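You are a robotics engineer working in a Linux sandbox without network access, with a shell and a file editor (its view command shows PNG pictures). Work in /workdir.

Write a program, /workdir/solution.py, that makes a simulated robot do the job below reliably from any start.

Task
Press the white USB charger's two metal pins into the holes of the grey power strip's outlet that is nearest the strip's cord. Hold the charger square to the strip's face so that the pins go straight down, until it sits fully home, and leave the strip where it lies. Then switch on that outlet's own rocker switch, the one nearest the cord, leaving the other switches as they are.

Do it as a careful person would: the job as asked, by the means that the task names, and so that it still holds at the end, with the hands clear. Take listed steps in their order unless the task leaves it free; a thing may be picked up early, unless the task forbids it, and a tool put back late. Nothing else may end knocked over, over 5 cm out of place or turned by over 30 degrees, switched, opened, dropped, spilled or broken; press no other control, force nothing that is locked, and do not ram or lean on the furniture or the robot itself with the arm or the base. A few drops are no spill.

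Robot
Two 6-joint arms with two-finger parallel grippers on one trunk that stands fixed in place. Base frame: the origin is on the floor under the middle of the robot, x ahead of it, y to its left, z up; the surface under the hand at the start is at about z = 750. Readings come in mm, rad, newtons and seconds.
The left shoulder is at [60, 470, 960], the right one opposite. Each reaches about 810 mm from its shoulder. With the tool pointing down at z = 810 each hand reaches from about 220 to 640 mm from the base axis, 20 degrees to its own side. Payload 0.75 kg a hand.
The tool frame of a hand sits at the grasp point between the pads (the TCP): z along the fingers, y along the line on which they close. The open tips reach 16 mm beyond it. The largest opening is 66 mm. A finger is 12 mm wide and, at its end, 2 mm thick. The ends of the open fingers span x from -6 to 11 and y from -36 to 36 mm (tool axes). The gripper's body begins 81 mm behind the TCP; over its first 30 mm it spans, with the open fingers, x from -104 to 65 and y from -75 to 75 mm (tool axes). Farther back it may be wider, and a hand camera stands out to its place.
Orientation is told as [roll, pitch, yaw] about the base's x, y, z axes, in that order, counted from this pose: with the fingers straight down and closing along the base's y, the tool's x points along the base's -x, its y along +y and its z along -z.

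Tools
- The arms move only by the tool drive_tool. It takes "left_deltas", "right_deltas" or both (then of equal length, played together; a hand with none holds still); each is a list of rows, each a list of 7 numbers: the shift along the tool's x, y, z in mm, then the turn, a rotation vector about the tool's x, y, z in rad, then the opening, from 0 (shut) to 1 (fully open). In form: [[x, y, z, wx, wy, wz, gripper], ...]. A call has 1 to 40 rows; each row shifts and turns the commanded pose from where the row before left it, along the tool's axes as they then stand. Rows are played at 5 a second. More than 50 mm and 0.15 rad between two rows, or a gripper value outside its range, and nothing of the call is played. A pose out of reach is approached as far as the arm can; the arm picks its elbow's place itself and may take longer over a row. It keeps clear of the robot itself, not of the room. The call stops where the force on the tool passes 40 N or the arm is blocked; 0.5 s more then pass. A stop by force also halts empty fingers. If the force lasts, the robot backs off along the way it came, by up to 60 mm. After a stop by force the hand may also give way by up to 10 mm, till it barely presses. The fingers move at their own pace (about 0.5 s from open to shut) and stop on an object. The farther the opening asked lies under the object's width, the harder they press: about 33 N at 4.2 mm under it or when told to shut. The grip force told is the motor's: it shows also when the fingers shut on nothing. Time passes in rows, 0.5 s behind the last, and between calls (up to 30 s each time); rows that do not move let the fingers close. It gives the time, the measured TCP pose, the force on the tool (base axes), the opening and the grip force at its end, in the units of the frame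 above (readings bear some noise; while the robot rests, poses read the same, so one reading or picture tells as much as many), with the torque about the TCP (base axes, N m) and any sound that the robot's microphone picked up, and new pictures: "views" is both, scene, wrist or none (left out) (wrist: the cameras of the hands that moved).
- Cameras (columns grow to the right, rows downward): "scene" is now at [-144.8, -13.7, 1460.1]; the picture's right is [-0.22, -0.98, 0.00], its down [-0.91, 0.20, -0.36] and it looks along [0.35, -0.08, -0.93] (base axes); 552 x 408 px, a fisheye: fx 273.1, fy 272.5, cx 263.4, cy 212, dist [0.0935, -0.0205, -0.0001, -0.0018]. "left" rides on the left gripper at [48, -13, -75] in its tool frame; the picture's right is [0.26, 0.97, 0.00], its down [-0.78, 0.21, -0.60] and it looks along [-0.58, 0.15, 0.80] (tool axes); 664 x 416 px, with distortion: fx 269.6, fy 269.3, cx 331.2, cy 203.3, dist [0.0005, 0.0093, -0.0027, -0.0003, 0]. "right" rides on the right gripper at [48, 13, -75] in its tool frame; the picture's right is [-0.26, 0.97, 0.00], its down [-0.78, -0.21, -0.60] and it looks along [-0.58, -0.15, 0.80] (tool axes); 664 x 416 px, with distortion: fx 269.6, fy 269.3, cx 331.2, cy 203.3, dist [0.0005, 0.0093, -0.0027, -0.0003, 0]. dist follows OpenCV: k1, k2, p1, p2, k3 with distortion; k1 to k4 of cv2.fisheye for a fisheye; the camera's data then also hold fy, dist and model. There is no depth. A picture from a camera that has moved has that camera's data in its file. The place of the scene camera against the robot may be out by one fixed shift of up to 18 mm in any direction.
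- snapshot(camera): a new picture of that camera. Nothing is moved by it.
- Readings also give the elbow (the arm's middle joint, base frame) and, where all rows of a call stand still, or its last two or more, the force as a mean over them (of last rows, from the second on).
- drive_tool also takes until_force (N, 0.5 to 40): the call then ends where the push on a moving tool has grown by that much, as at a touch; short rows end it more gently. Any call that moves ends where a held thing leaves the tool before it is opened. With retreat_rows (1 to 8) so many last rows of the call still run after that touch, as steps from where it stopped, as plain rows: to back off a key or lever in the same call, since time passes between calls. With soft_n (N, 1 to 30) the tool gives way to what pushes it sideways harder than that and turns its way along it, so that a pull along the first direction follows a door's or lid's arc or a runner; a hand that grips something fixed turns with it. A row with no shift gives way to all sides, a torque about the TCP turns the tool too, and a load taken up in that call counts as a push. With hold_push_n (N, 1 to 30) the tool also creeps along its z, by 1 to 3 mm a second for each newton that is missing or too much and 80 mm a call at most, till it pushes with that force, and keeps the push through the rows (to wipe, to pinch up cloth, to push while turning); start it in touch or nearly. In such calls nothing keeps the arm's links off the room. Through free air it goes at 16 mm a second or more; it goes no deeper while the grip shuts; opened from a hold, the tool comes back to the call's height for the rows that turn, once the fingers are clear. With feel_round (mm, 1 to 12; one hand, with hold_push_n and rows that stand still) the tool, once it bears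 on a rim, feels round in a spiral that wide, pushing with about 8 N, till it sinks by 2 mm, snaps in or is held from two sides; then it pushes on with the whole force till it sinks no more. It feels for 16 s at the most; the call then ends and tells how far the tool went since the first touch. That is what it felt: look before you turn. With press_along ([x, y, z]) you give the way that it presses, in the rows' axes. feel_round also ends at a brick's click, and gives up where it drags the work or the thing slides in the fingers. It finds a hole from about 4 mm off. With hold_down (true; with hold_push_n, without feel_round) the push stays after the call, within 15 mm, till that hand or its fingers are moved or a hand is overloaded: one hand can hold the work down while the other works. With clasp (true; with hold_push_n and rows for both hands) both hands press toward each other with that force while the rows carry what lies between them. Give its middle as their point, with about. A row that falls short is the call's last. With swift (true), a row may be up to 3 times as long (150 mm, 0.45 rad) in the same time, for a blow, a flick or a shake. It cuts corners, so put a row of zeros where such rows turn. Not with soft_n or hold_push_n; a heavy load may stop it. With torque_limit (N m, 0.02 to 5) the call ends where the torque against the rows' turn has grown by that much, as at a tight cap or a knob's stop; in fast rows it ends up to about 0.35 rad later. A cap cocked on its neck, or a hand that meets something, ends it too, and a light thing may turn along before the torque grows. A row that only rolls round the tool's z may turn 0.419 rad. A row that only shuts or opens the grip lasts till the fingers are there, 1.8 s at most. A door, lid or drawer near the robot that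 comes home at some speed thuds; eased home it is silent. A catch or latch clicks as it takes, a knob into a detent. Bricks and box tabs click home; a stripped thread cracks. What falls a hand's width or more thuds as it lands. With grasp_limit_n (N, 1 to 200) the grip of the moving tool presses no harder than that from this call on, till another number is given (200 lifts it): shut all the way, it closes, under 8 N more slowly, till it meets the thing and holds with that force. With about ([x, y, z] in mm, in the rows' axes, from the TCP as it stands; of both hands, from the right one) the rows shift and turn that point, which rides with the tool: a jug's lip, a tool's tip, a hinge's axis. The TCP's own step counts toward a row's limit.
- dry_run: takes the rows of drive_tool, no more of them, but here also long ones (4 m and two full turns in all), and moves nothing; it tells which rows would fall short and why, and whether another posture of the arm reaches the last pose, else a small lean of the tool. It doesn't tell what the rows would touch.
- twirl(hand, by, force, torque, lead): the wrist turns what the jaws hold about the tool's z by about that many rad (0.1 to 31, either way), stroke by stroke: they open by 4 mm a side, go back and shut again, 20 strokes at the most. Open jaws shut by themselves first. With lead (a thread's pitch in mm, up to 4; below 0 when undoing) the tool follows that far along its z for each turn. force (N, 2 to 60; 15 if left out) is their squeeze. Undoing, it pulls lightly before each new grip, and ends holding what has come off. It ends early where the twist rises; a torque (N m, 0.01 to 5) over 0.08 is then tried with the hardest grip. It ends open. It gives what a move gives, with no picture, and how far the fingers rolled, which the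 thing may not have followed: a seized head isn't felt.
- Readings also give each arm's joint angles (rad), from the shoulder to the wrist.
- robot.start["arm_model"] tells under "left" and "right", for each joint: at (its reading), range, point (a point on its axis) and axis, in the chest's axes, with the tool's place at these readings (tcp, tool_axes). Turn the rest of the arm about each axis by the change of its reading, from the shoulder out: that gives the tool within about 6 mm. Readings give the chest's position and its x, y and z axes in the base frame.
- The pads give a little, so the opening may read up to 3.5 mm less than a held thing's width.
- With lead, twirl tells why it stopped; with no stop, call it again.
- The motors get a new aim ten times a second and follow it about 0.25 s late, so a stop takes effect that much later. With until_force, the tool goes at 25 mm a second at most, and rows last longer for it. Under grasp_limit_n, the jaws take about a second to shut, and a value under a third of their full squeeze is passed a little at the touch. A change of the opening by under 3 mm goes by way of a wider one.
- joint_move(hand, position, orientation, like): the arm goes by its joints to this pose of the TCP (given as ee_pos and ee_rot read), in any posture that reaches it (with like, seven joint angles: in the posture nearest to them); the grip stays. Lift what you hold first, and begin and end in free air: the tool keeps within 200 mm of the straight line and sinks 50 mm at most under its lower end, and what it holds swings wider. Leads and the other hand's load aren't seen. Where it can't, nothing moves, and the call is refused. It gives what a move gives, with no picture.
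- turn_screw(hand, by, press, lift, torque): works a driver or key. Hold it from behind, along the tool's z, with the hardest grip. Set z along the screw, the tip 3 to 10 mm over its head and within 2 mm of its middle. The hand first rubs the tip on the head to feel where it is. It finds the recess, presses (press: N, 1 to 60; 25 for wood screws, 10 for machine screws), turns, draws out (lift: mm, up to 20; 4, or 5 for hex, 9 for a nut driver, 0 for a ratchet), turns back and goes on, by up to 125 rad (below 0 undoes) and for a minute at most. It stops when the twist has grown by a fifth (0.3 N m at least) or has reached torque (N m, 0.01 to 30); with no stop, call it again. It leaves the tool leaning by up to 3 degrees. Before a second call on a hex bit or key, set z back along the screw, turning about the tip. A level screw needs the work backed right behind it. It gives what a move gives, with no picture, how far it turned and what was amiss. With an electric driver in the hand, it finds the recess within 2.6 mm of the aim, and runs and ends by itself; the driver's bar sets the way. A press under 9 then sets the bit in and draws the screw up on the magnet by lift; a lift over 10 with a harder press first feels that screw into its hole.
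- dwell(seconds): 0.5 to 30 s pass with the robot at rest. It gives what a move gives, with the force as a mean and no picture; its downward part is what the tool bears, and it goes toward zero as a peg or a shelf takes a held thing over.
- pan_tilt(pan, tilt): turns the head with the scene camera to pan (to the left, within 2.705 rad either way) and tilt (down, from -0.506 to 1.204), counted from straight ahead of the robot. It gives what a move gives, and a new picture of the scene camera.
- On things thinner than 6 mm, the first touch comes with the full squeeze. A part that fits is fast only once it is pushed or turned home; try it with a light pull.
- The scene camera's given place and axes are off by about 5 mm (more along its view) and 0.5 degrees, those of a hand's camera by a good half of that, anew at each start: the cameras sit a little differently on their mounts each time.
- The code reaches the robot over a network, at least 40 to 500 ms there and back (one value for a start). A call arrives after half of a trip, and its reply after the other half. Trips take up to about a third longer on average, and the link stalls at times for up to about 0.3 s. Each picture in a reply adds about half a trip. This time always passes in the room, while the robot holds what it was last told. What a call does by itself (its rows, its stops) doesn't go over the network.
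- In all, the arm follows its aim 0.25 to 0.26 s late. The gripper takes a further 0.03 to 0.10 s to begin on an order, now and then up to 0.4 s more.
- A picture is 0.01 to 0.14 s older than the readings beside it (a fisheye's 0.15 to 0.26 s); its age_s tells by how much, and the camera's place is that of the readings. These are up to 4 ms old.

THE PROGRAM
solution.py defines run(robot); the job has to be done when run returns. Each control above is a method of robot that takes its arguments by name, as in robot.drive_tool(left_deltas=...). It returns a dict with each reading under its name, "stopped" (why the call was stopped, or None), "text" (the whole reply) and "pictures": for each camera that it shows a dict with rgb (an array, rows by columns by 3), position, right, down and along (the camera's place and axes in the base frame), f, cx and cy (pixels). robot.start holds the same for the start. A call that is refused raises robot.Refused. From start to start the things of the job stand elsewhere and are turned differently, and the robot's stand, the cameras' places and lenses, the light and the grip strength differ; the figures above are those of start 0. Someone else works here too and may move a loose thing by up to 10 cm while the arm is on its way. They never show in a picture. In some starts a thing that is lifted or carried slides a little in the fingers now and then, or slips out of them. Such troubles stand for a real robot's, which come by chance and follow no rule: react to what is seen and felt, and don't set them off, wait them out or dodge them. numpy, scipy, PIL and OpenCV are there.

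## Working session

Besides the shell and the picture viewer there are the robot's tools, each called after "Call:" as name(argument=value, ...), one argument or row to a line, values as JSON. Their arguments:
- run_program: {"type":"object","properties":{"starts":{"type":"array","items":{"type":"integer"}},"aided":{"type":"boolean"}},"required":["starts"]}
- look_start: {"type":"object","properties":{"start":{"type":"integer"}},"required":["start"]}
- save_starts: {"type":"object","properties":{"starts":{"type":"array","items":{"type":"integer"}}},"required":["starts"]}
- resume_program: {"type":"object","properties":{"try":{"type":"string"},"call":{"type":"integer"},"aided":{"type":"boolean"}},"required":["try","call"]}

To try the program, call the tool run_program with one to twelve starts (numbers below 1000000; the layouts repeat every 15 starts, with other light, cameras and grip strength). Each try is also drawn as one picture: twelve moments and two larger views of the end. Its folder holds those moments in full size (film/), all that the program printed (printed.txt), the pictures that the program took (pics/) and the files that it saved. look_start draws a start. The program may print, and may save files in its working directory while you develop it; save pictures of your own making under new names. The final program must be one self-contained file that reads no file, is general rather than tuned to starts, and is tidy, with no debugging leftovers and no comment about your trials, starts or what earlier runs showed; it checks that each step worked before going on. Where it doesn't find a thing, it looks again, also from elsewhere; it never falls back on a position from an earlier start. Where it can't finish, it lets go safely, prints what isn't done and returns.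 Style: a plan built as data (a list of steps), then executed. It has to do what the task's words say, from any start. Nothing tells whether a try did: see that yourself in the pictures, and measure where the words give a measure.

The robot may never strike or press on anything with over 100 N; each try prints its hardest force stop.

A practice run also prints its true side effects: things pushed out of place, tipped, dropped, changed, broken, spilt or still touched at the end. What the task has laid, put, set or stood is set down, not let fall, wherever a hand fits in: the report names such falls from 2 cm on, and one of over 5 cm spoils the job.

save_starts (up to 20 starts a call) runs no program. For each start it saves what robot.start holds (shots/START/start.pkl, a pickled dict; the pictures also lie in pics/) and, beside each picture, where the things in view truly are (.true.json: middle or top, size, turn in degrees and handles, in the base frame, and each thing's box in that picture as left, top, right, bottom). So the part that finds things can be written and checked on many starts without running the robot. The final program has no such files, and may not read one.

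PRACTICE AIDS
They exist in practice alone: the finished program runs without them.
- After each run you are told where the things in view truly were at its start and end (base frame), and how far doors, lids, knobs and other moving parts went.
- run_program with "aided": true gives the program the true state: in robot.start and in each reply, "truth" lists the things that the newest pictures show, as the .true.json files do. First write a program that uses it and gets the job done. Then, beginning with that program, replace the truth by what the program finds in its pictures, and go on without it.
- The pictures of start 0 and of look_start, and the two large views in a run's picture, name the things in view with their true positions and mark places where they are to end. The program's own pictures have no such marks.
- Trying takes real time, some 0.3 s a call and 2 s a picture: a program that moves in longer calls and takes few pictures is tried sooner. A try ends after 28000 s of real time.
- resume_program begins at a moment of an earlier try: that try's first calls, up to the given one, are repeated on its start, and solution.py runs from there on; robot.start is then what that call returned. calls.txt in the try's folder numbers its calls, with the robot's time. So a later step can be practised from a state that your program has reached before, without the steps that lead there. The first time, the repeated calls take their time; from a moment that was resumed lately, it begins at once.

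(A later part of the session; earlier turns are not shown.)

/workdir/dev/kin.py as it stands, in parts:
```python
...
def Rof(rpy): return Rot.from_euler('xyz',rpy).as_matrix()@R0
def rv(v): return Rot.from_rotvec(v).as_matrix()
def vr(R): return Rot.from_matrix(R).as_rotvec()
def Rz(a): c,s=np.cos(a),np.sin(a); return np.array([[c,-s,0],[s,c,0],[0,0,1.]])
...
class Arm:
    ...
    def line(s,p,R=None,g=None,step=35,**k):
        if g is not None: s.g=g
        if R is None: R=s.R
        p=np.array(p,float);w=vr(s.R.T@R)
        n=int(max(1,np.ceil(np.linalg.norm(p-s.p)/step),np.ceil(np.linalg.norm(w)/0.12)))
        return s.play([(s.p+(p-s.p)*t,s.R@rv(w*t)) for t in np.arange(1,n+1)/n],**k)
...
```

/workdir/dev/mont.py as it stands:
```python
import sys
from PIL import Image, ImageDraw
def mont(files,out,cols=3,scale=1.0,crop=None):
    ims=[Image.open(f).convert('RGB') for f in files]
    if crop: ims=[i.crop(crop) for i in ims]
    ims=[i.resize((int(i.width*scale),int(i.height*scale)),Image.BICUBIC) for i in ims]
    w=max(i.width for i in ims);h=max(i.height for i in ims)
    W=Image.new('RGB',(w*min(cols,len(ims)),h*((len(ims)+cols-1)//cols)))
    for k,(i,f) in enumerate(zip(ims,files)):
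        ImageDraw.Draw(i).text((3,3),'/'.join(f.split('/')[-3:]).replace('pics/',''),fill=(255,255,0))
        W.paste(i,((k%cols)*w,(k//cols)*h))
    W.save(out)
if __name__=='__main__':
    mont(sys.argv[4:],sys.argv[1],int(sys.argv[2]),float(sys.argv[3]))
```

```bash
cd /workdir; cut -c1-170 runs/003_start2/printed.txt | head -58; python3 - <<'EOF'
import pickle
L=pickle.load(open('/workdir/runs/003_start2/log.pkl','rb'))
for r in L:
    for t in r.get('truth',[]) or []:
        if 'charger' in t['name'] and r.get('pictures'): print(r['time'],t)
EOF
cd runs/003_start2/pics; ls *.png; python3 /workdir/dev/mont.py /workdir/pics/a.png 2 1 $(ls *right.png | tail -n +2 | head -6);  python3 /workdir/dev/mont.py /workdir/pics/b.png 2 1 $(ls *left.png | tail -n +2 | head -6)
```

```text
left t 2.2 p [ 301.2  330.5 1027.5] err [ 1.2  0.5 -2.5] [0.23 0.63 0.23] F [10.6, -6.4, 5.5] None [ 0.522 -0.251  1.95   0.003  1.454  0.524] gap 66.1
view [338. -72. 871.] [ 0.26  0.3  -0.92]
right t 4.6 p [338.3 -70.3 878.5] err [0.2 1.4 7. ] [ 0.67 -0.2   0.  ] F [0.0, 2.5, 5.9] None [ 0.983  0.333  1.812 -0.093  0.583  0.349] gap 66.1
view [354. -59. 817.] [ 0.49  0.48 -0.73]
right t 7.2 p [357.5 -56.3 825.8] err [3.5 3.  9.1] [ 1.05 -0.79 -0.33] F [0.5, 0.2, 4.2] None [ 1.016  0.457  2.012 -2.032  0.194  2.279] gap 66.1
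view [379. -40. 814.] [ 0.2   0.25 -0.95]
right t 10.2 p [378.2 -37.6 817.5] err [-1.   2.   3.1] [ 0.29 -0.24  0.07] F [-9.1, -10.8, 2.1] None [ 0.942  0.614  1.536 -0.026  0.663  0.262] gap 66.1
view [391. -30. 836.] [-0.14 -0.02 -0.99]
right t 12.0 p [391.  -28.7 838.9] err [-0.   1.6  3.1] [ 0.28 -0.11  0.03] F [-17.3, -20.5, -1.3] None [0.892 0.929 0.827 0.099 1.484 0.197] gap 66.1
view [379. -59. 822.] [ 0.02  0.55 -0.84]
right t 15.4 p [375.5 -60.3 809.4] err [ -3.5  -1.  -12.5] [-0.71  1.5   0.29] F [10.3, 10.5, -6.9] None [ 0.764  0.579  1.724  0.796  0.574 -1.299] gap 66.1
view [388. -39. 827.] [-0.22  0.23 -0.95]
right t 17.9 p [389.1 -39.4 830.1] err [ 1.  -0.2  3.4] [ 0.6  -0.06 -0.66] F [-13.4, -14.7, 2.0] None [ 0.799  0.784  1.168  0.354  1.185 -1.452] gap 66.1
view [351. -40. 822.] [ 0.54  0.07 -0.84]
right t 23.1 p [351.9 -42.4 808.9] err [  0.4  -2.9 -13. ] [-1.3   0.66 -0.31] F [6.7, 13.9, -7.6] None [ 1.154  0.63   1.628 -0.766  0.742  1.649] gap 66.1
right t 25.5 p [376.2 -82.6 877.4] err [ -0.8   0.4 -11.6] [-0.82  1.05  0.03] F [8.8, 12.3, -4.6] None [ 0.899  0.408  1.667 -0.047  0.742  0.141] gap 66.1
right t 26.5 p [376.2 -82.7 877.6] err [ -1.8   0.3 -11.4] [-0.82  1.05  0.03] F [8.1, 10.2, -4.9] None [ 0.899  0.408  1.669 -0.047  0.742  0.141] gap 66.1
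right t 27.4 p [377.3 -83.5 877.9] err [ -1.7  -0.5 -11.1] [-0.82  1.05  0.03] F [1.2, 2.9, -6.8] None [ 0.895  0.407  1.667 -0.045  0.742  0.136] gap 66.1
right t 28.4 p [377.5 -83.5 878.2] err [ -2.5  -0.5 -10.8] [-0.7   1.01  0.05] F [3.0, 5.0, -5.0] None [ 0.895  0.407  1.667 -0.045  0.744  0.136] gap 66.1
right t 29.4 p [378.6 -84.4 878.6] err [ -2.4  -1.4 -10.4] [-0.7   1.01  0.05] F [0.6, 3.3, -6.3] None [ 0.892  0.407  1.667 -0.044  0.744  0.133] gap 66.1
right t 30.3 p [378.8 -84.3 879. ] err [ -3.2  -1.3 -10. ] [-0.7   1.01  0.05] F [-2.5, -1.6, -6.7] None [ 0.892  0.407  1.667 -0.044  0.744  0.133] gap 66.1
right t 31.3 p [379.  -84.  879.3] err [-2.  -1.  -9.7] [-0.58  0.96  0.07] F [-1.9, -1.4, -5.8] None [ 0.892  0.407  1.665 -0.044  0.744  0.133] gap 66.1
right t 32.3 p [379.1 -83.9 879.6] err [-0.9 -0.9 -9.4] [-0.58  0.96  0.07] F [2.3, 3.6, -4.8] None [ 0.892  0.405  1.665 -0.044  0.744  0.133] gap 66.1
right t 33.2 p [379.1 -83.9 879.8] err [ 0.1 -0.9 -9.2] [-0.5   0.88  0.07] F [4.2, 5.4, -4.0] None [ 0.892  0.405  1.665 -0.044  0.744  0.133] gap 66.1
right t 34.2 p [379.1 -83.7 879.8] err [ 1.1 -0.7 -9.2] [-0.5   0.88 -0.1 ] F [9.0, 9.8, -4.4] None [ 0.892  0.405  1.665 -0.044  0.744  0.134] gap 66.1
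right t 35.2 p [378.  -83.6 879.7] err [ 1.  -0.6 -9.3] [-0.5   1.04 -0.06] F [9.8, 11.2, -1.3] None [ 0.894  0.403  1.667 -0.044  0.744  0.138] gap 66.1
right t 36.1 p [376.6 -83.2 879.3] err [ 0.6 -0.2 -9.7] [-0.5   1.04 -0.06] F [10.6, 11.6, -1.5] None [ 0.897  0.403  1.669 -0.045  0.744  0.141] gap 66.1
right t 37.1 p [375.3 -83.3 878.4] err [  0.3  -0.3 -10.6] [-0.7   1.09 -0.1 ] F [10.5, 11.7, -2.2] None [ 0.901  0.403  1.672 -0.047  0.742  0.145] gap 66.1
right t 38.1 p [375.  -83.6 878.2] err [ -1.   -0.6 -10.8] [-0.74  1.13  0.01] F [10.5, 12.5, -3.1] None [ 0.901  0.403  1.674 -0.047  0.742  0.145] gap 66.1
right t 39.0 p [375.  -83.6 878.4] err [ -2.   -0.6 -10.6] [-0.74  1.13  0.01] F [6.5, 7.5, -4.3] None [ 0.901  0.401  1.674 -0.047  0.742  0.145] gap 66.1
right t 40.0 p [375.1 -83.5 878.7] err [ -1.9  -1.5 -10.3] [-0.66  1.05  0.02] F [0.6, 1.3, -5.6] None [ 0.901  0.401  1.674 -0.047  0.742  0.145] gap 66.1
right t 41.0 p [375.6 -82.4 879.8] err [-1.4 -1.4 -9.2] [-0.5   1.04 -0.06] F [-2.8, -3.4, -6.4] None [ 0.901  0.401  1.67  -0.047  0.742  0.145] gap 66.1
right t 42.0 p [375.7 -81.8 880.9] err [-1.3 -1.8 -8.1] [-0.38  0.92  0.05] F [-1.7, -3.4, -5.0] None [ 0.901  0.401  1.669 -0.047  0.742  0.145] gap 66.1
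right t 42.9 p [376.1 -80.4 882.3] err [-0.9 -1.4 -6.7] [-0.22  0.76 -0.06] F [-3.1, -6.0, -4.9] None [ 0.902  0.401  1.663 -0.047  0.742  0.147] gap 66.1
right t 43.9 p [376.4 -80.1 882.8] err [-0.6 -2.1 -6.2] [-0.18  0.72 -0.06] F [-4.4, -5.2, -4.0] None [ 0.902  0.401  1.662 -0.047  0.744  0.147] gap 66.1
right t 44.9 p [376.5 -79.9 883.1] err [-0.5 -0.9 -5.9] [-0.14  0.67  0.06] F [-0.6, -2.0, -4.3] None [ 0.902  0.401  1.662 -0.047  0.744  0.147] gap 66.1
right t 45.8 p [376.5 -79.9 883.2] err [-0.5  0.1 -5.8] [-0.14  0.67  0.06] F [2.2, 2.6, -3.9] None [ 0.902  0.4    1.662 -0.047  0.744  0.147] gap 66.1
right t 46.8 p [376.4 -79.9 883.2] err [-0.6  1.1 -5.8] [-0.14  0.67  0.06] F [6.0, 7.4, -1.6] None [ 0.902  0.4    1.662 -0.047  0.744  0.147] gap 66.1
right t 47.9 p [375.8 -80.9 882.4] err [-1.2  1.1 -6.6] [-0.3   0.84  0.05] F [6.0, 8.2, -1.0] None [ 0.902  0.4    1.665 -0.047  0.744  0.147] gap 66.1
right t 48.9 p [375.3 -81.9 881.1] err [-1.7  1.1 -7.9] [-0.42  0.8   0.07] F [6.1, 8.6, -2.9] None [ 0.901  0.4    1.67  -0.047  0.744  0.145] gap 66.1
right t 49.9 p [375.6 -84.3 879.5] err [-1.4 -0.3 -9.5] [-0.7   1.01  0.05] F [9.3, 12.5, -2.3] None [ 0.899  0.4    1.674 -0.047  0.742  0.141] gap 66.1
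right t 50.8 p [375.8 -85.2 879.1] err [-1.2 -0.2 -9.9] [-0.7   1.01  0.05] F [9.9, 13.8, -1.3] None [ 0.897  0.398  1.677 -0.047  0.742  0.138] gap 66.1
right t 51.8 p [375.8 -85.2 879.3] err [-1.2 -1.2 -9.7] [-0.7   1.01  0.05] F [4.8, 6.3, -3.9] None [ 0.895  0.398  1.677 -0.047  0.74   0.138] gap 66.1
right t 52.8 p [375.8 -85.2 879.5] err [-1.2 -2.2 -9.5] [-0.66  1.05 -0.04] F [2.1, 3.0, -2.8] None [ 0.895  0.398  1.677 -0.047  0.74   0.14 ] gap 66.1
right t 53.8 p [376.  -85.  879.9] err [ -1.   -2.  -10.1] [-0.62  1.   -0.04] F [2.4, 1.1, -5.3] None [ 0.897  0.398  1.677 -0.047  0.74   0.14 ] gap 66.1
right t 54.7 p [376.  -84.9 880.2] err [ -1.   -1.9 -10.8] [-0.62  1.   -0.04] F [-0.6, -1.2, -7.4] None [ 0.897  0.398  1.676 -0.047  0.742  0.14 ] gap 66.1
right t 55.7 p [375.7 -85.2 880.3] err [ -1.3  -2.2 -11.7] [-0.82  1.05  0.03] F [-1.2, -1.2, -6.4] None [ 0.897  0.396  1.676 -0.047  0.745  0.14 ] gap 66.1
right t 56.7 p [375.8 -84.9 880.9] err [ -1.2  -1.9 -12.1] [-0.7   1.01  0.11] F [-0.3, -0.9, -7.9] None [ 0.897  0.396  1.674 -0.047  0.745  0.14 ] gap 66.1
right t 57.6 p [375.6 -85.1 881.3] err [ -1.4  -2.1 -12.7] [-0.78  1.09 -0.  ] F [-0.7, -0.7, -7.6] None [ 0.897  0.396  1.674 -0.047  0.749  0.14 ] gap 66.1
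right t 58.6 p [375.7 -85.  881.4] err [ -1.3  -2.  -11.6] [-0.78  1.09  0.05] F [4.4, 3.1, -3.6] None [ 0.897  0.396  1.672 -0.047  0.749  0.14 ] gap 66.1
right t 59.6 p [375.8 -84.8 881.7] err [ -1.2  -1.8 -10.3] [-0.78  1.09  0.05] F [1.8, 3.4, -4.6] None [ 0.897  0.396  1.672 -0.047  0.749  0.14 ] gap 66.1
right t 60.5 p [375.8 -84.6 881.7] err [-1.2 -1.6 -9.3] [-0.66  1.05  0.02] F [3.4, 4.0, -2.7] None [ 0.897  0.394  1.672 -0.047  0.749  0.14 ] gap 66.1
right t 61.5 p [375.9 -84.3 882. ] err [-1.1 -1.3 -8. ] [-0.58  0.96  0.02] F [3.6, 3.7, -0.5] None [ 0.897  0.394  1.672 -0.047  0.749  0.14 ] gap 66.1
right t 62.5 p [376.3 -84.1 882.8] err [-0.7 -1.1 -6.2] [-0.5   0.88  0.02] F [0.6, 2.4, -2.0] None [ 0.897  0.394  1.672 -0.047  0.747  0.14 ] gap 66.1
right t 63.4 p [376.5 -83.3 883. ] err [-0.5 -0.3 -5. ] [-0.3   0.68  0.02] F [5.9, 7.2, 0.2] None [ 0.897  0.394  1.672 -0.047  0.742  0.14 ] gap 66.1
right t 64.4 p [376.5 -83.1 883.1] err [-0.5 -0.1 -3.9] [-0.22  0.6   0.02] F [5.7, 6.4, 0.5] None [ 0.897  0.394  1.672 -0.047  0.74   0.14 ] gap 66.1
right t 65.4 p [376.5 -83.1 883.1] err [-0.5 -0.1 -4.9] [-0.22  0.6   0.02] F [4.0, 4.6, -0.4] None [ 0.897  0.394  1.672 -0.047  0.74   0.14 ] gap 66.1
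right t 66.3 p [376.5 -83.1 883.1] err [-0.5 -0.1 -5.9] [-0.22  0.6   0.02] F [2.0, 3.6, -3.1] None [ 0.897  0.394  1.672 -0.047  0.74   0.14 ] gap 66.1
4.6 {'name': 'USB charger', 'centre': [377.0, -33.0, 769.0], 'size': [38.0, 32.0, 53.0], 'yaw': 38.0, 'tilt': 90, 'foot_top_z': [750.0, 788.0]}
7.2 {'name': 'USB charger', 'centre': [377.0, -33.0, 769.0], 'size': [38.0, 32.0, 53.0], 'yaw': 38.0, 'tilt': 90, 'foot_top_z': [750.0, 788.0]}
10.2 {'name': 'USB charger', 'centre': [377.0, -33.0, 769.0], 'size': [38.0, 32.0, 53.0], 'yaw': 38.0, 'tilt': 90, 'foot_top_z': [750.0, 788.0]}
12.0 {'name': 'USB charger', 'centre': [377.0, -33.0, 769.0], 'size': [38.0, 32.0, 53.0], 'yaw': 38.0, 'tilt': 90, 'foot_top_z': [750.0, 788.0]}
15.4 {'name': 'USB charger', 'centre': [378.0, -26.0, 769.0], 'size': [38.0, 32.0, 53.0], 'yaw': -135.0, 'tilt': 90, 'foot_top_z': [750.0, 788.0]}
17.9 {'name': 'USB charger', 'centre': [378.0, -26.0, 769.0], 'size': [38.0, 32.0, 53.0], 'yaw': -135.0, 'tilt': 90, 'foot_top_z': [750.0, 788.0]}
23.1 {'name': 'USB charger', 'centre': [378.0, -26.0, 769.0], 'size': [38.0, 32.0, 53.0], 'yaw': -135.0, 'tilt': 90, 'foot_top_z': [750.0, 788.0]}
71.7 {'name': 'USB charger', 'centre': [378.0, -26.0, 769.0], 'size': [38.0, 32.0, 53.0], 'yaw': -135.0, 'tilt': 90, 'foot_top_z': [750.0, 788.0]}
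73.1 {'name': 'USB charger', 'centre': [378.0, -26.0, 769.0], 'size': [38.0, 32.0, 53.0], 'yaw': -135.0, 'tilt': 90, 'foot_top_z': [750.0, 788.0]}
76.7 {'name': 'USB charger', 'centre': [378.0, -26.0, 769.0], 'size': [38.0, 32.0, 53.0], 'yaw': -135.0, 'tilt': 90, 'foot_top_z': [750.0, 788.0]}
78.9 {'name': 'USB charger', 'centre': [378.0, -26.0, 769.0], 'size': [38.0, 32.0, 53.0], 'yaw': -135.0, 'tilt': 90, 'foot_top_z': [750.0, 788.0]}
81.5 {'name': 'USB charger', 'centre': [378.0, -26.0, 769.0], 'size': [38.0, 32.0, 53.0], 'yaw': -135.0, 'tilt': 90, 'foot_top_z': [750.0, 788.0]}
87.0 {'name': 'USB charger', 'centre': [378.0, -26.0, 769.0], 'size': [38.0, 32.0, 53.0], 'yaw': -135.0, 'tilt': 90, 'foot_top_z': [750.0, 788.0]}
000_left.png
000_right.png
000_scene.png
002_right.png
003_right.png
005_right.png
006_right.png
007_right.png
009_right.png
010_right.png
064_left.png
065_left.png
066_left.png
068_left.png
069_left.png
070_left.png
```

View /workdir/pics/a.png

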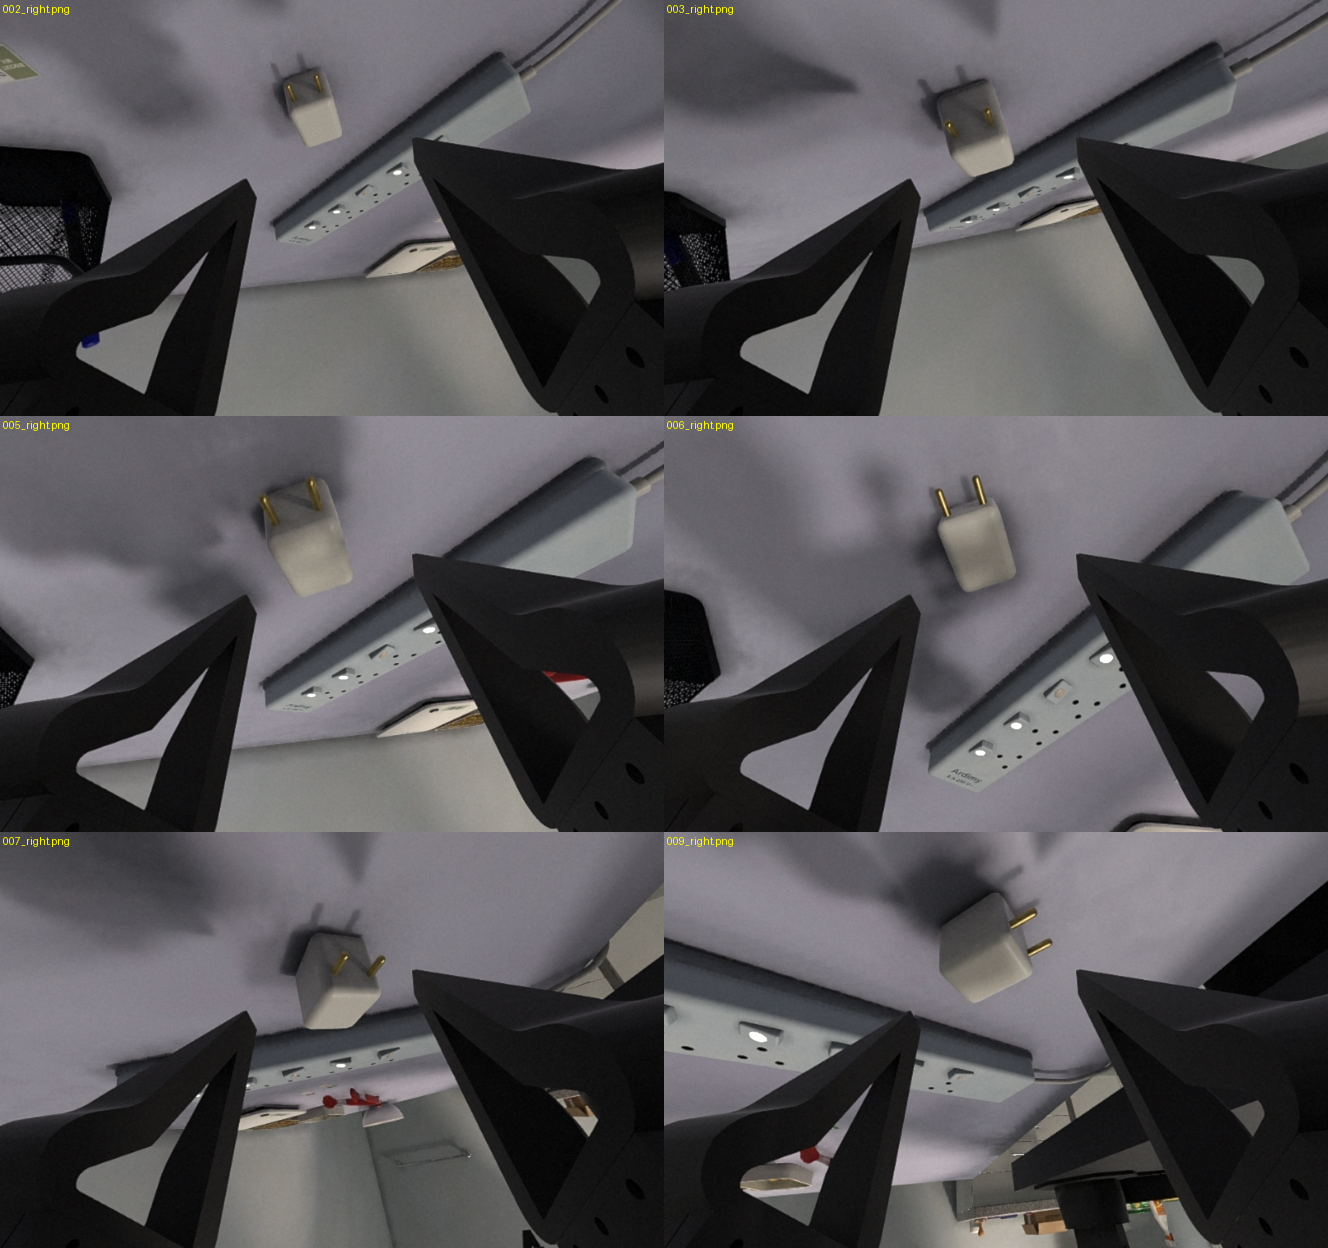

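View /workdir/pics/b.png

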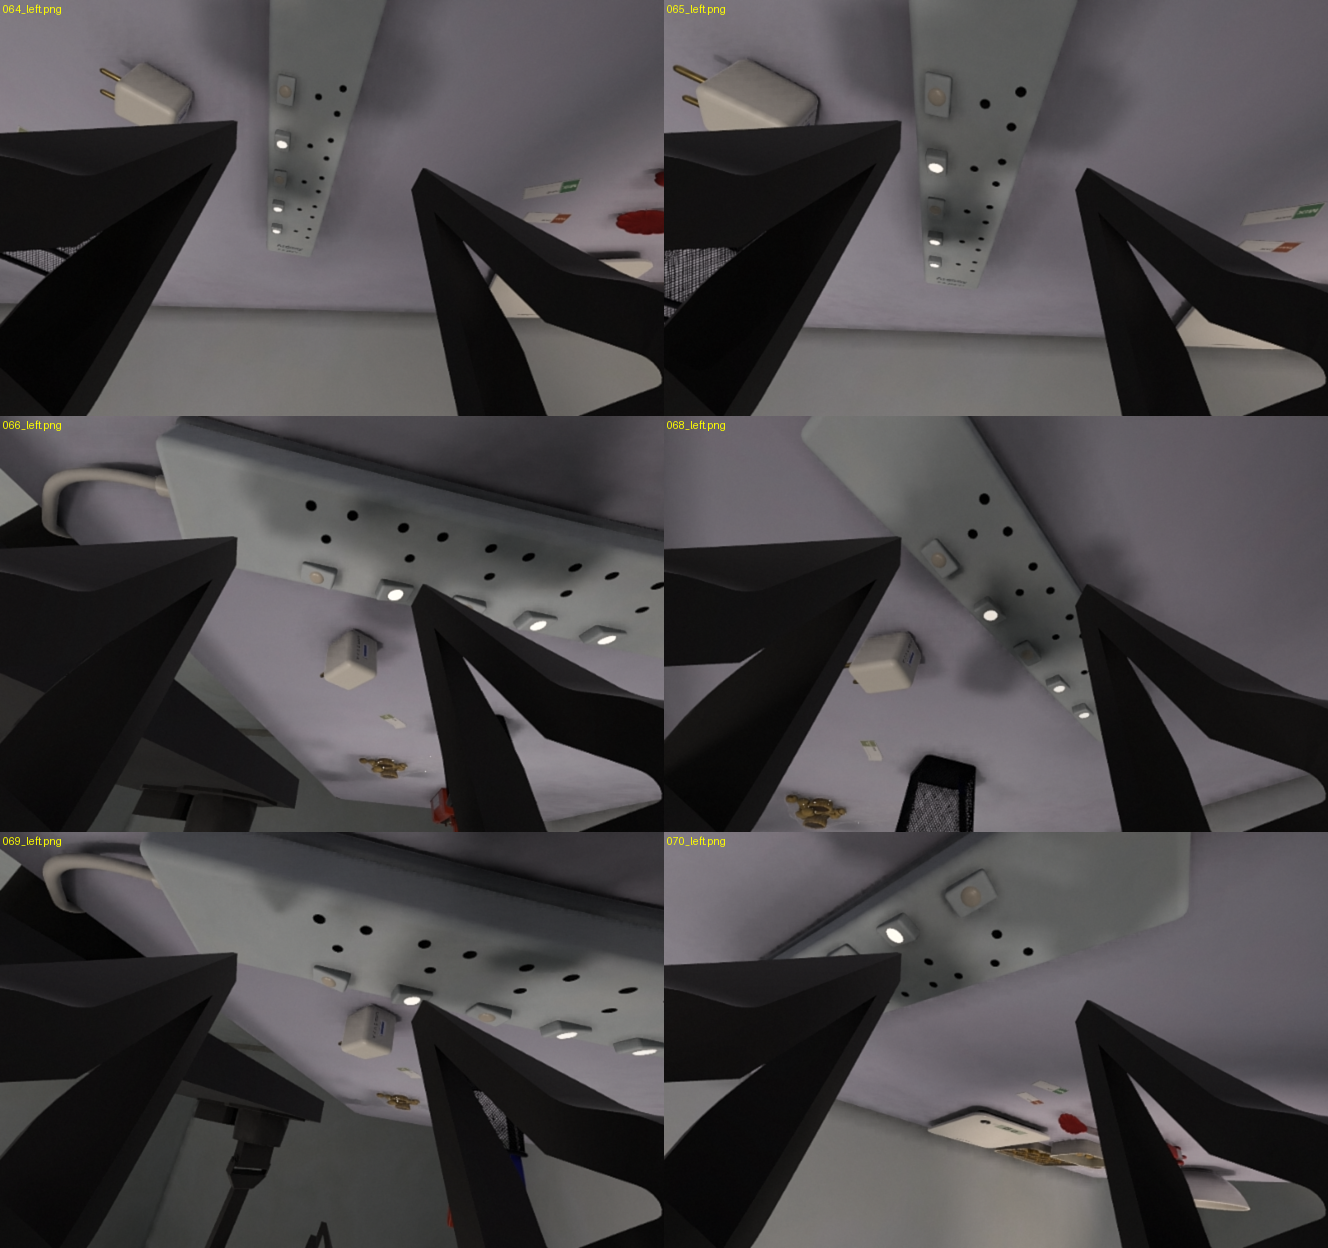

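```bash
cd /workdir; python3 - <<'EOF'
import sys; sys.path.insert(0,'/workdir/dev')
from kin import *
np.set_printoptions(precision=2,suppress=True,linewidth=200)
for s in range(15):
    r=pickle.load(open(f'shots/{s}/start.pkl','rb'))
    for h in ['right','left']:
        c=r['pictures'][h];R=Rof(r[h+'_ee_rot'])
        print(s,h,R.T@(c['position']-r[h+'_ee_pos']),R.T@c['along'],R.T@c['right'],c['f'],c['cx'],c['cy'],end=' | ')
    print(r['chest position'])
EOF
cat > dev/cal_strip.py <<'EOF'
import sys; sys.path.insert(0,'/workdir/dev')
from kin import *
import cv2
from scipy.optimize import least_squares
np.set_printoptions(precision=2,suppress=True,linewidth=200)
L=pickle.load(open('/workdir/runs/003_start2/log.pkl','rb'))
pics=[r['pictures']['left'] for r in L if r.get('pictures') and 'left' in r['pictures']]
def blobs(rgb):
    g=cv2.GaussianBlur(rgb.astype(np.float32).mean(2),(0,0),0.6)
    bg=cv2.morphologyEx(g,cv2.MORPH_CLOSE,cv2.getStructuringElement(cv2.MORPH_ELLIPSE,(19,19)))
    d=(bg-g)/(bg+8)
    n,lab,st,cen=cv2.connectedComponentsWithStats((d>0.4).astype(np.uint8))
    out=[]
    for i in range(1,n):
        x,y,w,h,a=st[i]
        if a<3 or w>25 or h>25 or a<0.45*w*h or x<3 or y<3: continue
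        sl=np.s_[y-2:y+h+2,x-2:x+w+2];W=np.clip(d[sl]-0.1,0,None)
        yy,xx=np.mgrid[0:W.shape[0],0:W.shape[1]]
        out.append([x-2+(W*xx).sum()/W.sum(),y-2+(W*yy).sum()/W.sum(),a])
    return np.array(out)
def K(c): return np.array([[c['f'],0,c['cx']],[0,c['fy'],c['cy']],[0,0,1]])
def proj(c,X,R,t): return cv2.projectPoints(np.asarray(X,float),vr(R),t,K(c),np.array(c['dist']))[0][:,0]
def pattern(sp,ey,ex=0): return np.array([[43*k+dx,dy,0] for k in range(5) for dx,dy in [(-sp/2,0),(sp/2,0),(ex,-ey)]])
a=np.radians(69-90);Rs=Rz(a);ps=np.array([380,91,783])+Rs@[0,39,0]
obs=[]
for c in pics:
    B=blobs(c['rgb']);Rc=np.c_[c['right'],c['down'],c['along']];Rc=Rot.from_matrix(Rc).as_matrix()
    R=Rc.T@Rs;t=Rc.T@(ps-c['position']);X=pattern(19,14)
    best=None
    rng=np.random.default_rng(0)
    for it in range(3000):
        R1=rv(rng.normal(0,.03,3))@R;t1=t+rng.normal(0,6,3)
        u=proj(c,X,R1,t1);D=np.linalg.norm(u[:,None]-B[None,:,:2],axis=2);sc=np.minimum(D.min(1),8).sum()
        if best is None or sc<best[0]:best=(sc,R1,t1)
    _,R1,t1=best
    for thr in [8,6,4,3,3]:
        u=proj(c,X,R1,t1);D=np.linalg.norm(u[:,None]-B[None,:,:2],axis=2);m=D.min(1)<thr;j=D.argmin(1)
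        s=least_squares(lambda v:(proj(c,X[m],rv(v[:3]),v[3:])-B[j[m],:2]).ravel(),np.r_[vr(R1),t1],loss='soft_l1');R1,t1=rv(s.x[:3]),s.x[3:]
    obs.append((c,m,B[j[m]],s.x,Rc))
def res(v):
    X=pattern(*v[:3]);return np.concatenate([(proj(c,X[m],rv(v[3+6*i:6+6*i]),v[6+6*i:9+6*i])-b[:,:2]).ravel() for i,(c,m,b,x,Rc) in enumerate(obs)])
s=least_squares(res,np.r_[19,14,0,np.concatenate([o[3] for o in obs])],loss='soft_l1')
print(s.x[:3],np.std(s.fun))
poses=[]
for i,(c,m,b,x,Rc) in enumerate(obs):
    R,t=rv(s.x[3+6*i:6+6*i]),s.x[6+6*i:9+6*i];poses.append((c,R,t))
    Xc=pattern(*s.x[:3])[m]@R.T+t
    dia=np.sqrt(b[:,2]*4/np.pi*Xc[:,2]**3/abs(R[:,2]@t))/c['f']
    print(m.sum(),'strip origin seen',Rc@t+c['position'],'rot err',np.degrees(vr(Rc@R@Rs.T)),'cam err',ps-Rs@R.T@t-c['position'],'dia',np.median(dia).round(2))
pickle.dump(poses,open('/workdir/dev/poses.pkl','wb'))
out=[]
for c,R,t in [poses[1],poses[2],poses[5]]:
    xs,ys=np.meshgrid(np.arange(-100,250,.25),np.arange(25,-65,-.25))
    u=proj(c,np.c_[xs.ravel(),ys.ravel(),0*xs.ravel()],R,t).astype(np.float32).reshape(*xs.shape,2)
    im=np.clip(cv2.remap(c['rgb'],u[...,0],u[...,1],cv2.INTER_CUBIC)*1.6,0,255).astype(np.uint8)
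    for y in range(-60,21,10): cv2.line(im,(0,(25-y)*4),(15,(25-y)*4),(255,255,0));cv2.putText(im,str(y),(17,(25-y)*4+4),0,.4,(255,255,0))
    for x in range(-80,250,20): cv2.line(im,((x+100)*4,0),((x+100)*4,10),(255,255,0));cv2.putText(im,str(x),((x+100)*4-8,22),0,.4,(255,255,0))
    out.append(im)
cv2.imwrite('/workdir/pics/a.png',np.vstack(out)[...,::-1])
EOF
python3 dev/cal_strip.py
```

```text
0 right [ 47.52  12.03 -74.78] [-0.58 -0.15  0.8 ] [-0.26  0.97 -0.  ] 269.6 331.2 203.3 | 0 left [ 48.82 -13.03 -74.38] [-0.57  0.15  0.8 ] [ 0.26  0.97 -0.  ] 269.6 331.2 203.3 | [0.1, -0.2, 960.2]
1 right [ 47.8   11.77 -74.41] [-0.58 -0.15  0.8 ] [-0.26  0.97 -0.  ] 269.6 331.2 203.3 | 1 left [ 49.24 -12.56 -74.14] [-0.58  0.15  0.8 ] [0.26 0.97 0.  ] 269.6 331.2 203.3 | [0.1, 0.2, 959.8]
2 right [ 47.67  11.83 -74.37] [-0.58 -0.15  0.8 ] [-0.26  0.97  0.  ] 269.6 331.2 203.3 | 2 left [ 48.9  -12.68 -73.98] [-0.58  0.15  0.8 ] [0.25 0.97 0.  ] 269.6 331.2 203.3 | [-0.1, -0.1, 960.4]
3 right [ 47.19  13.13 -74.48] [-0.58 -0.15  0.8 ] [-0.26  0.97 -0.  ] 269.6 331.2 203.3 | 3 left [ 48.44 -13.58 -73.96] [-0.58  0.15  0.8 ] [0.25 0.97 0.  ] 269.6 331.2 203.3 | [-0.0, 0.1, 959.9]
4 right [ 47.84  12.55 -74.4 ] [-0.58 -0.15  0.8 ] [-0.26  0.97 -0.  ] 269.6 331.2 203.3 | 4 left [ 48.64 -13.08 -74.35] [-0.58  0.15  0.8 ] [ 0.26  0.97 -0.  ] 269.6 331.2 203.3 | [0.1, -0.0, 960.1]
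5 right [ 47.19  12.92 -74.4 ] [-0.58 -0.15  0.8 ] [-0.26  0.97 -0.  ] 269.6 331.2 203.3 | 5 left [ 48.44 -13.56 -74.  ] [-0.58  0.15  0.8 ] [ 0.26  0.97 -0.  ] 269.6 331.2 203.3 | [0.0, 0.0, 960.1]
6 right [ 47.47  12.82 -74.68] [-0.58 -0.15  0.8 ] [-0.26  0.97 -0.  ] 269.6 331.2 203.3 | 6 left [ 48.19 -13.43 -74.03] [-0.58  0.15  0.8 ] [0.26 0.97 0.  ] 269.6 331.2 203.3 | [0.0, -0.1, 960.0]
7 right [ 49.32  12.75 -74.69] [-0.58 -0.15  0.8 ] [-0.26  0.97  0.  ] 269.6 331.2 203.3 | 7 left [ 47.97 -12.21 -73.97] [-0.58  0.15  0.8 ] [ 0.26  0.97 -0.  ] 269.6 331.2 203.3 | [0.0, 0.1, 960.1]
8 right [ 48.79  13.45 -74.76] [-0.58 -0.15  0.8 ] [-0.26  0.97 -0.  ] 269.6 331.2 203.3 | 8 left [ 47.22 -12.39 -73.81] [-0.58  0.15  0.8 ] [0.26 0.97 0.  ] 269.6 331.2 203.3 | [-0.2, 0.1, 960.0]
9 right [ 49.31  13.04 -74.62] [-0.58 -0.15  0.8 ] [-0.26  0.97 -0.  ] 269.6 331.2 203.3 | 9 left [ 47.99 -12.18 -74.02] [-0.58  0.15  0.8 ] [0.26 0.97 0.  ] 269.6 331.2 203.3 | [0.1, 0.0, 959.9]
10 right [ 47.62  12.56 -74.5 ] [-0.58 -0.15  0.8 ] [-0.26  0.97  0.  ] 269.6 331.2 203.3 | 10 left [ 48.69 -12.78 -74.11] [-0.58  0.15  0.8 ] [ 0.26  0.97 -0.  ] 269.6 331.2 203.3 | [0.1, -0.1, 959.9]
11 right [ 48.86  12.23 -74.35] [-0.58 -0.15  0.8 ] [-0.26  0.97 -0.  ] 269.6 331.2 203.3 | 11 left [ 48.35 -12.08 -74.4 ] [-0.58  0.15  0.8 ] [0.26 0.97 0.  ] 269.6 331.2 203.3 | [0.0, 0.1, 960.0]
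12 right [ 47.81  12.06 -74.35] [-0.58 -0.15  0.8 ] [-0.26  0.97 -0.  ] 269.6 331.2 203.3 | 12 left [ 48.72 -12.43 -74.38] [-0.58  0.15  0.8 ] [0.26 0.97 0.  ] 269.6 331.2 203.3 | [-0.1, -0.1, 959.8]
13 right [ 47.19  13.1  -74.53] [-0.58 -0.15  0.8 ] [-0.26  0.97 -0.  ] 269.6 331.2 203.3 | 13 left [ 48.37 -13.38 -74.01] [-0.58  0.15  0.8 ] [ 0.25  0.97 -0.  ] 269.6 331.2 203.3 | [0.1, -0.2, 959.9]
14 right [ 47.59  13.38 -74.52] [-0.58 -0.15  0.8 ] [-0.26  0.97 -0.  ] 269.6 331.2 203.3 | 14 left [ 48.12 -13.59 -73.92] [-0.58  0.15  0.8 ] [0.26 0.97 0.  ] 269.6 331.2 203.3 | [-0.2, 0.2, 960.1]
[19.   14.94 -0.04] 0.20855012370795278
15 strip origin seen [382.69 124.31 784.78] rot err [-2.21  2.75  1.45] cam err [ 3.65 -1.26 -5.16] dia 4.45
15 strip origin seen [386.7  127.23 785.19] rot err [-2.23  2.49  1.83] cam err [ 2.56 -2.28 -4.61] dia 4.46
14 strip origin seen [391.99 124.86 790.3 ] rot err [-3.65  2.24  1.45] cam err [-0.89 -5.23 -2.49] dia 4.99
10 strip origin seen [386.   124.35 787.63] rot err [-3.55  3.07  1.12] cam err [ 1.49 -4.94 -3.26] dia 4.89
11 strip origin seen [400.25 126.01 792.98] rot err [-3.98  0.95  2.21] cam err [-4.32 -4.94 -3.76] dia 4.91
7 strip origin seen [383.51 127.61 780.92] rot err [-1.42  3.21  1.91] cam err [ 2.44 -0.56 -3.31] dia 4.87
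```

View /workdir/pics/a.png

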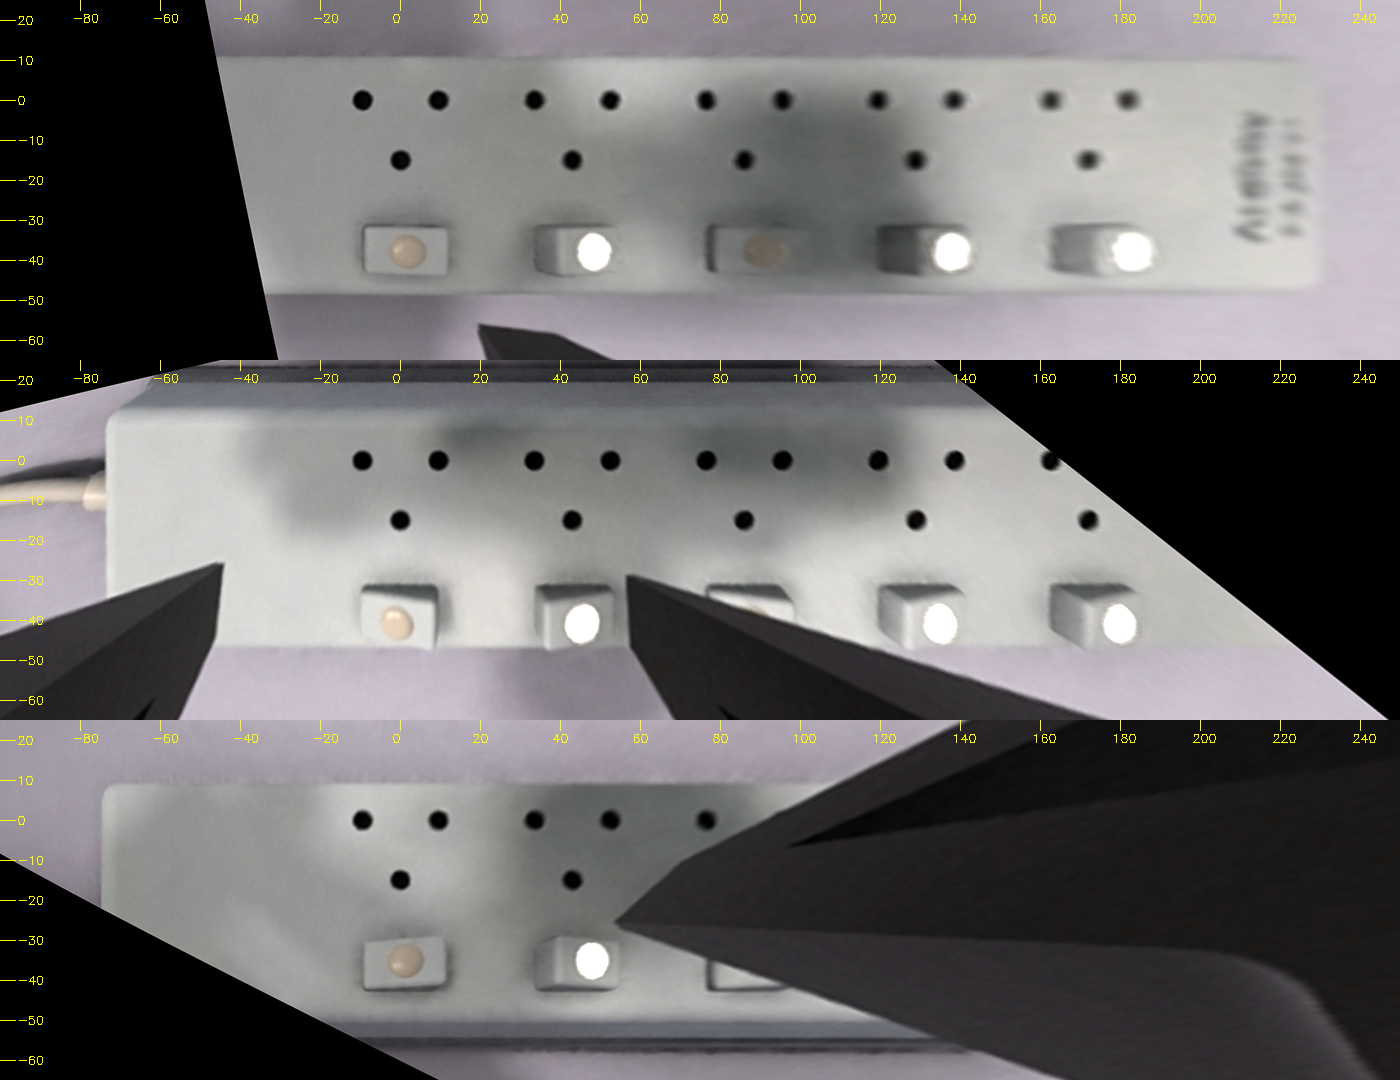

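```bash
cd /workdir
python3 - <<'EOF'
import cv2,numpy as np
fs=['runs/003_start2/pics/005_right.png','runs/003_start2/pics/066_left.png','runs/002_start0/pics/006_right.png','shots/7/pics/000_right.png','shots/11/pics/000_scene.png']
rows=[]
for f in fs:
    im=cv2.imread(f)[...,::-1].astype(np.float32); im=cv2.resize(im,(664,416))
    s=cv2.GaussianBlur(im,(0,0),0.8)+4
    l=np.log(s)
    a=l[...,2]-l[...,1]; b=l[...,0]-l[...,1]
    def sh(x,k): return np.repeat(np.clip(128+(x-np.median(x[s.mean(2)>50]))*k,0,255)[...,None],3,2)
    rows.append(np.hstack([np.clip(im*1.4,0,255),sh(a,500),sh(b,700)]))
W=np.vstack(rows).astype(np.uint8)
cv2.imwrite('pics/a.png',cv2.resize(W,None,fx=.75,fy=.75,interpolation=cv2.INTER_AREA)[...,::-1])
EOF
```

```text
(no output)
```

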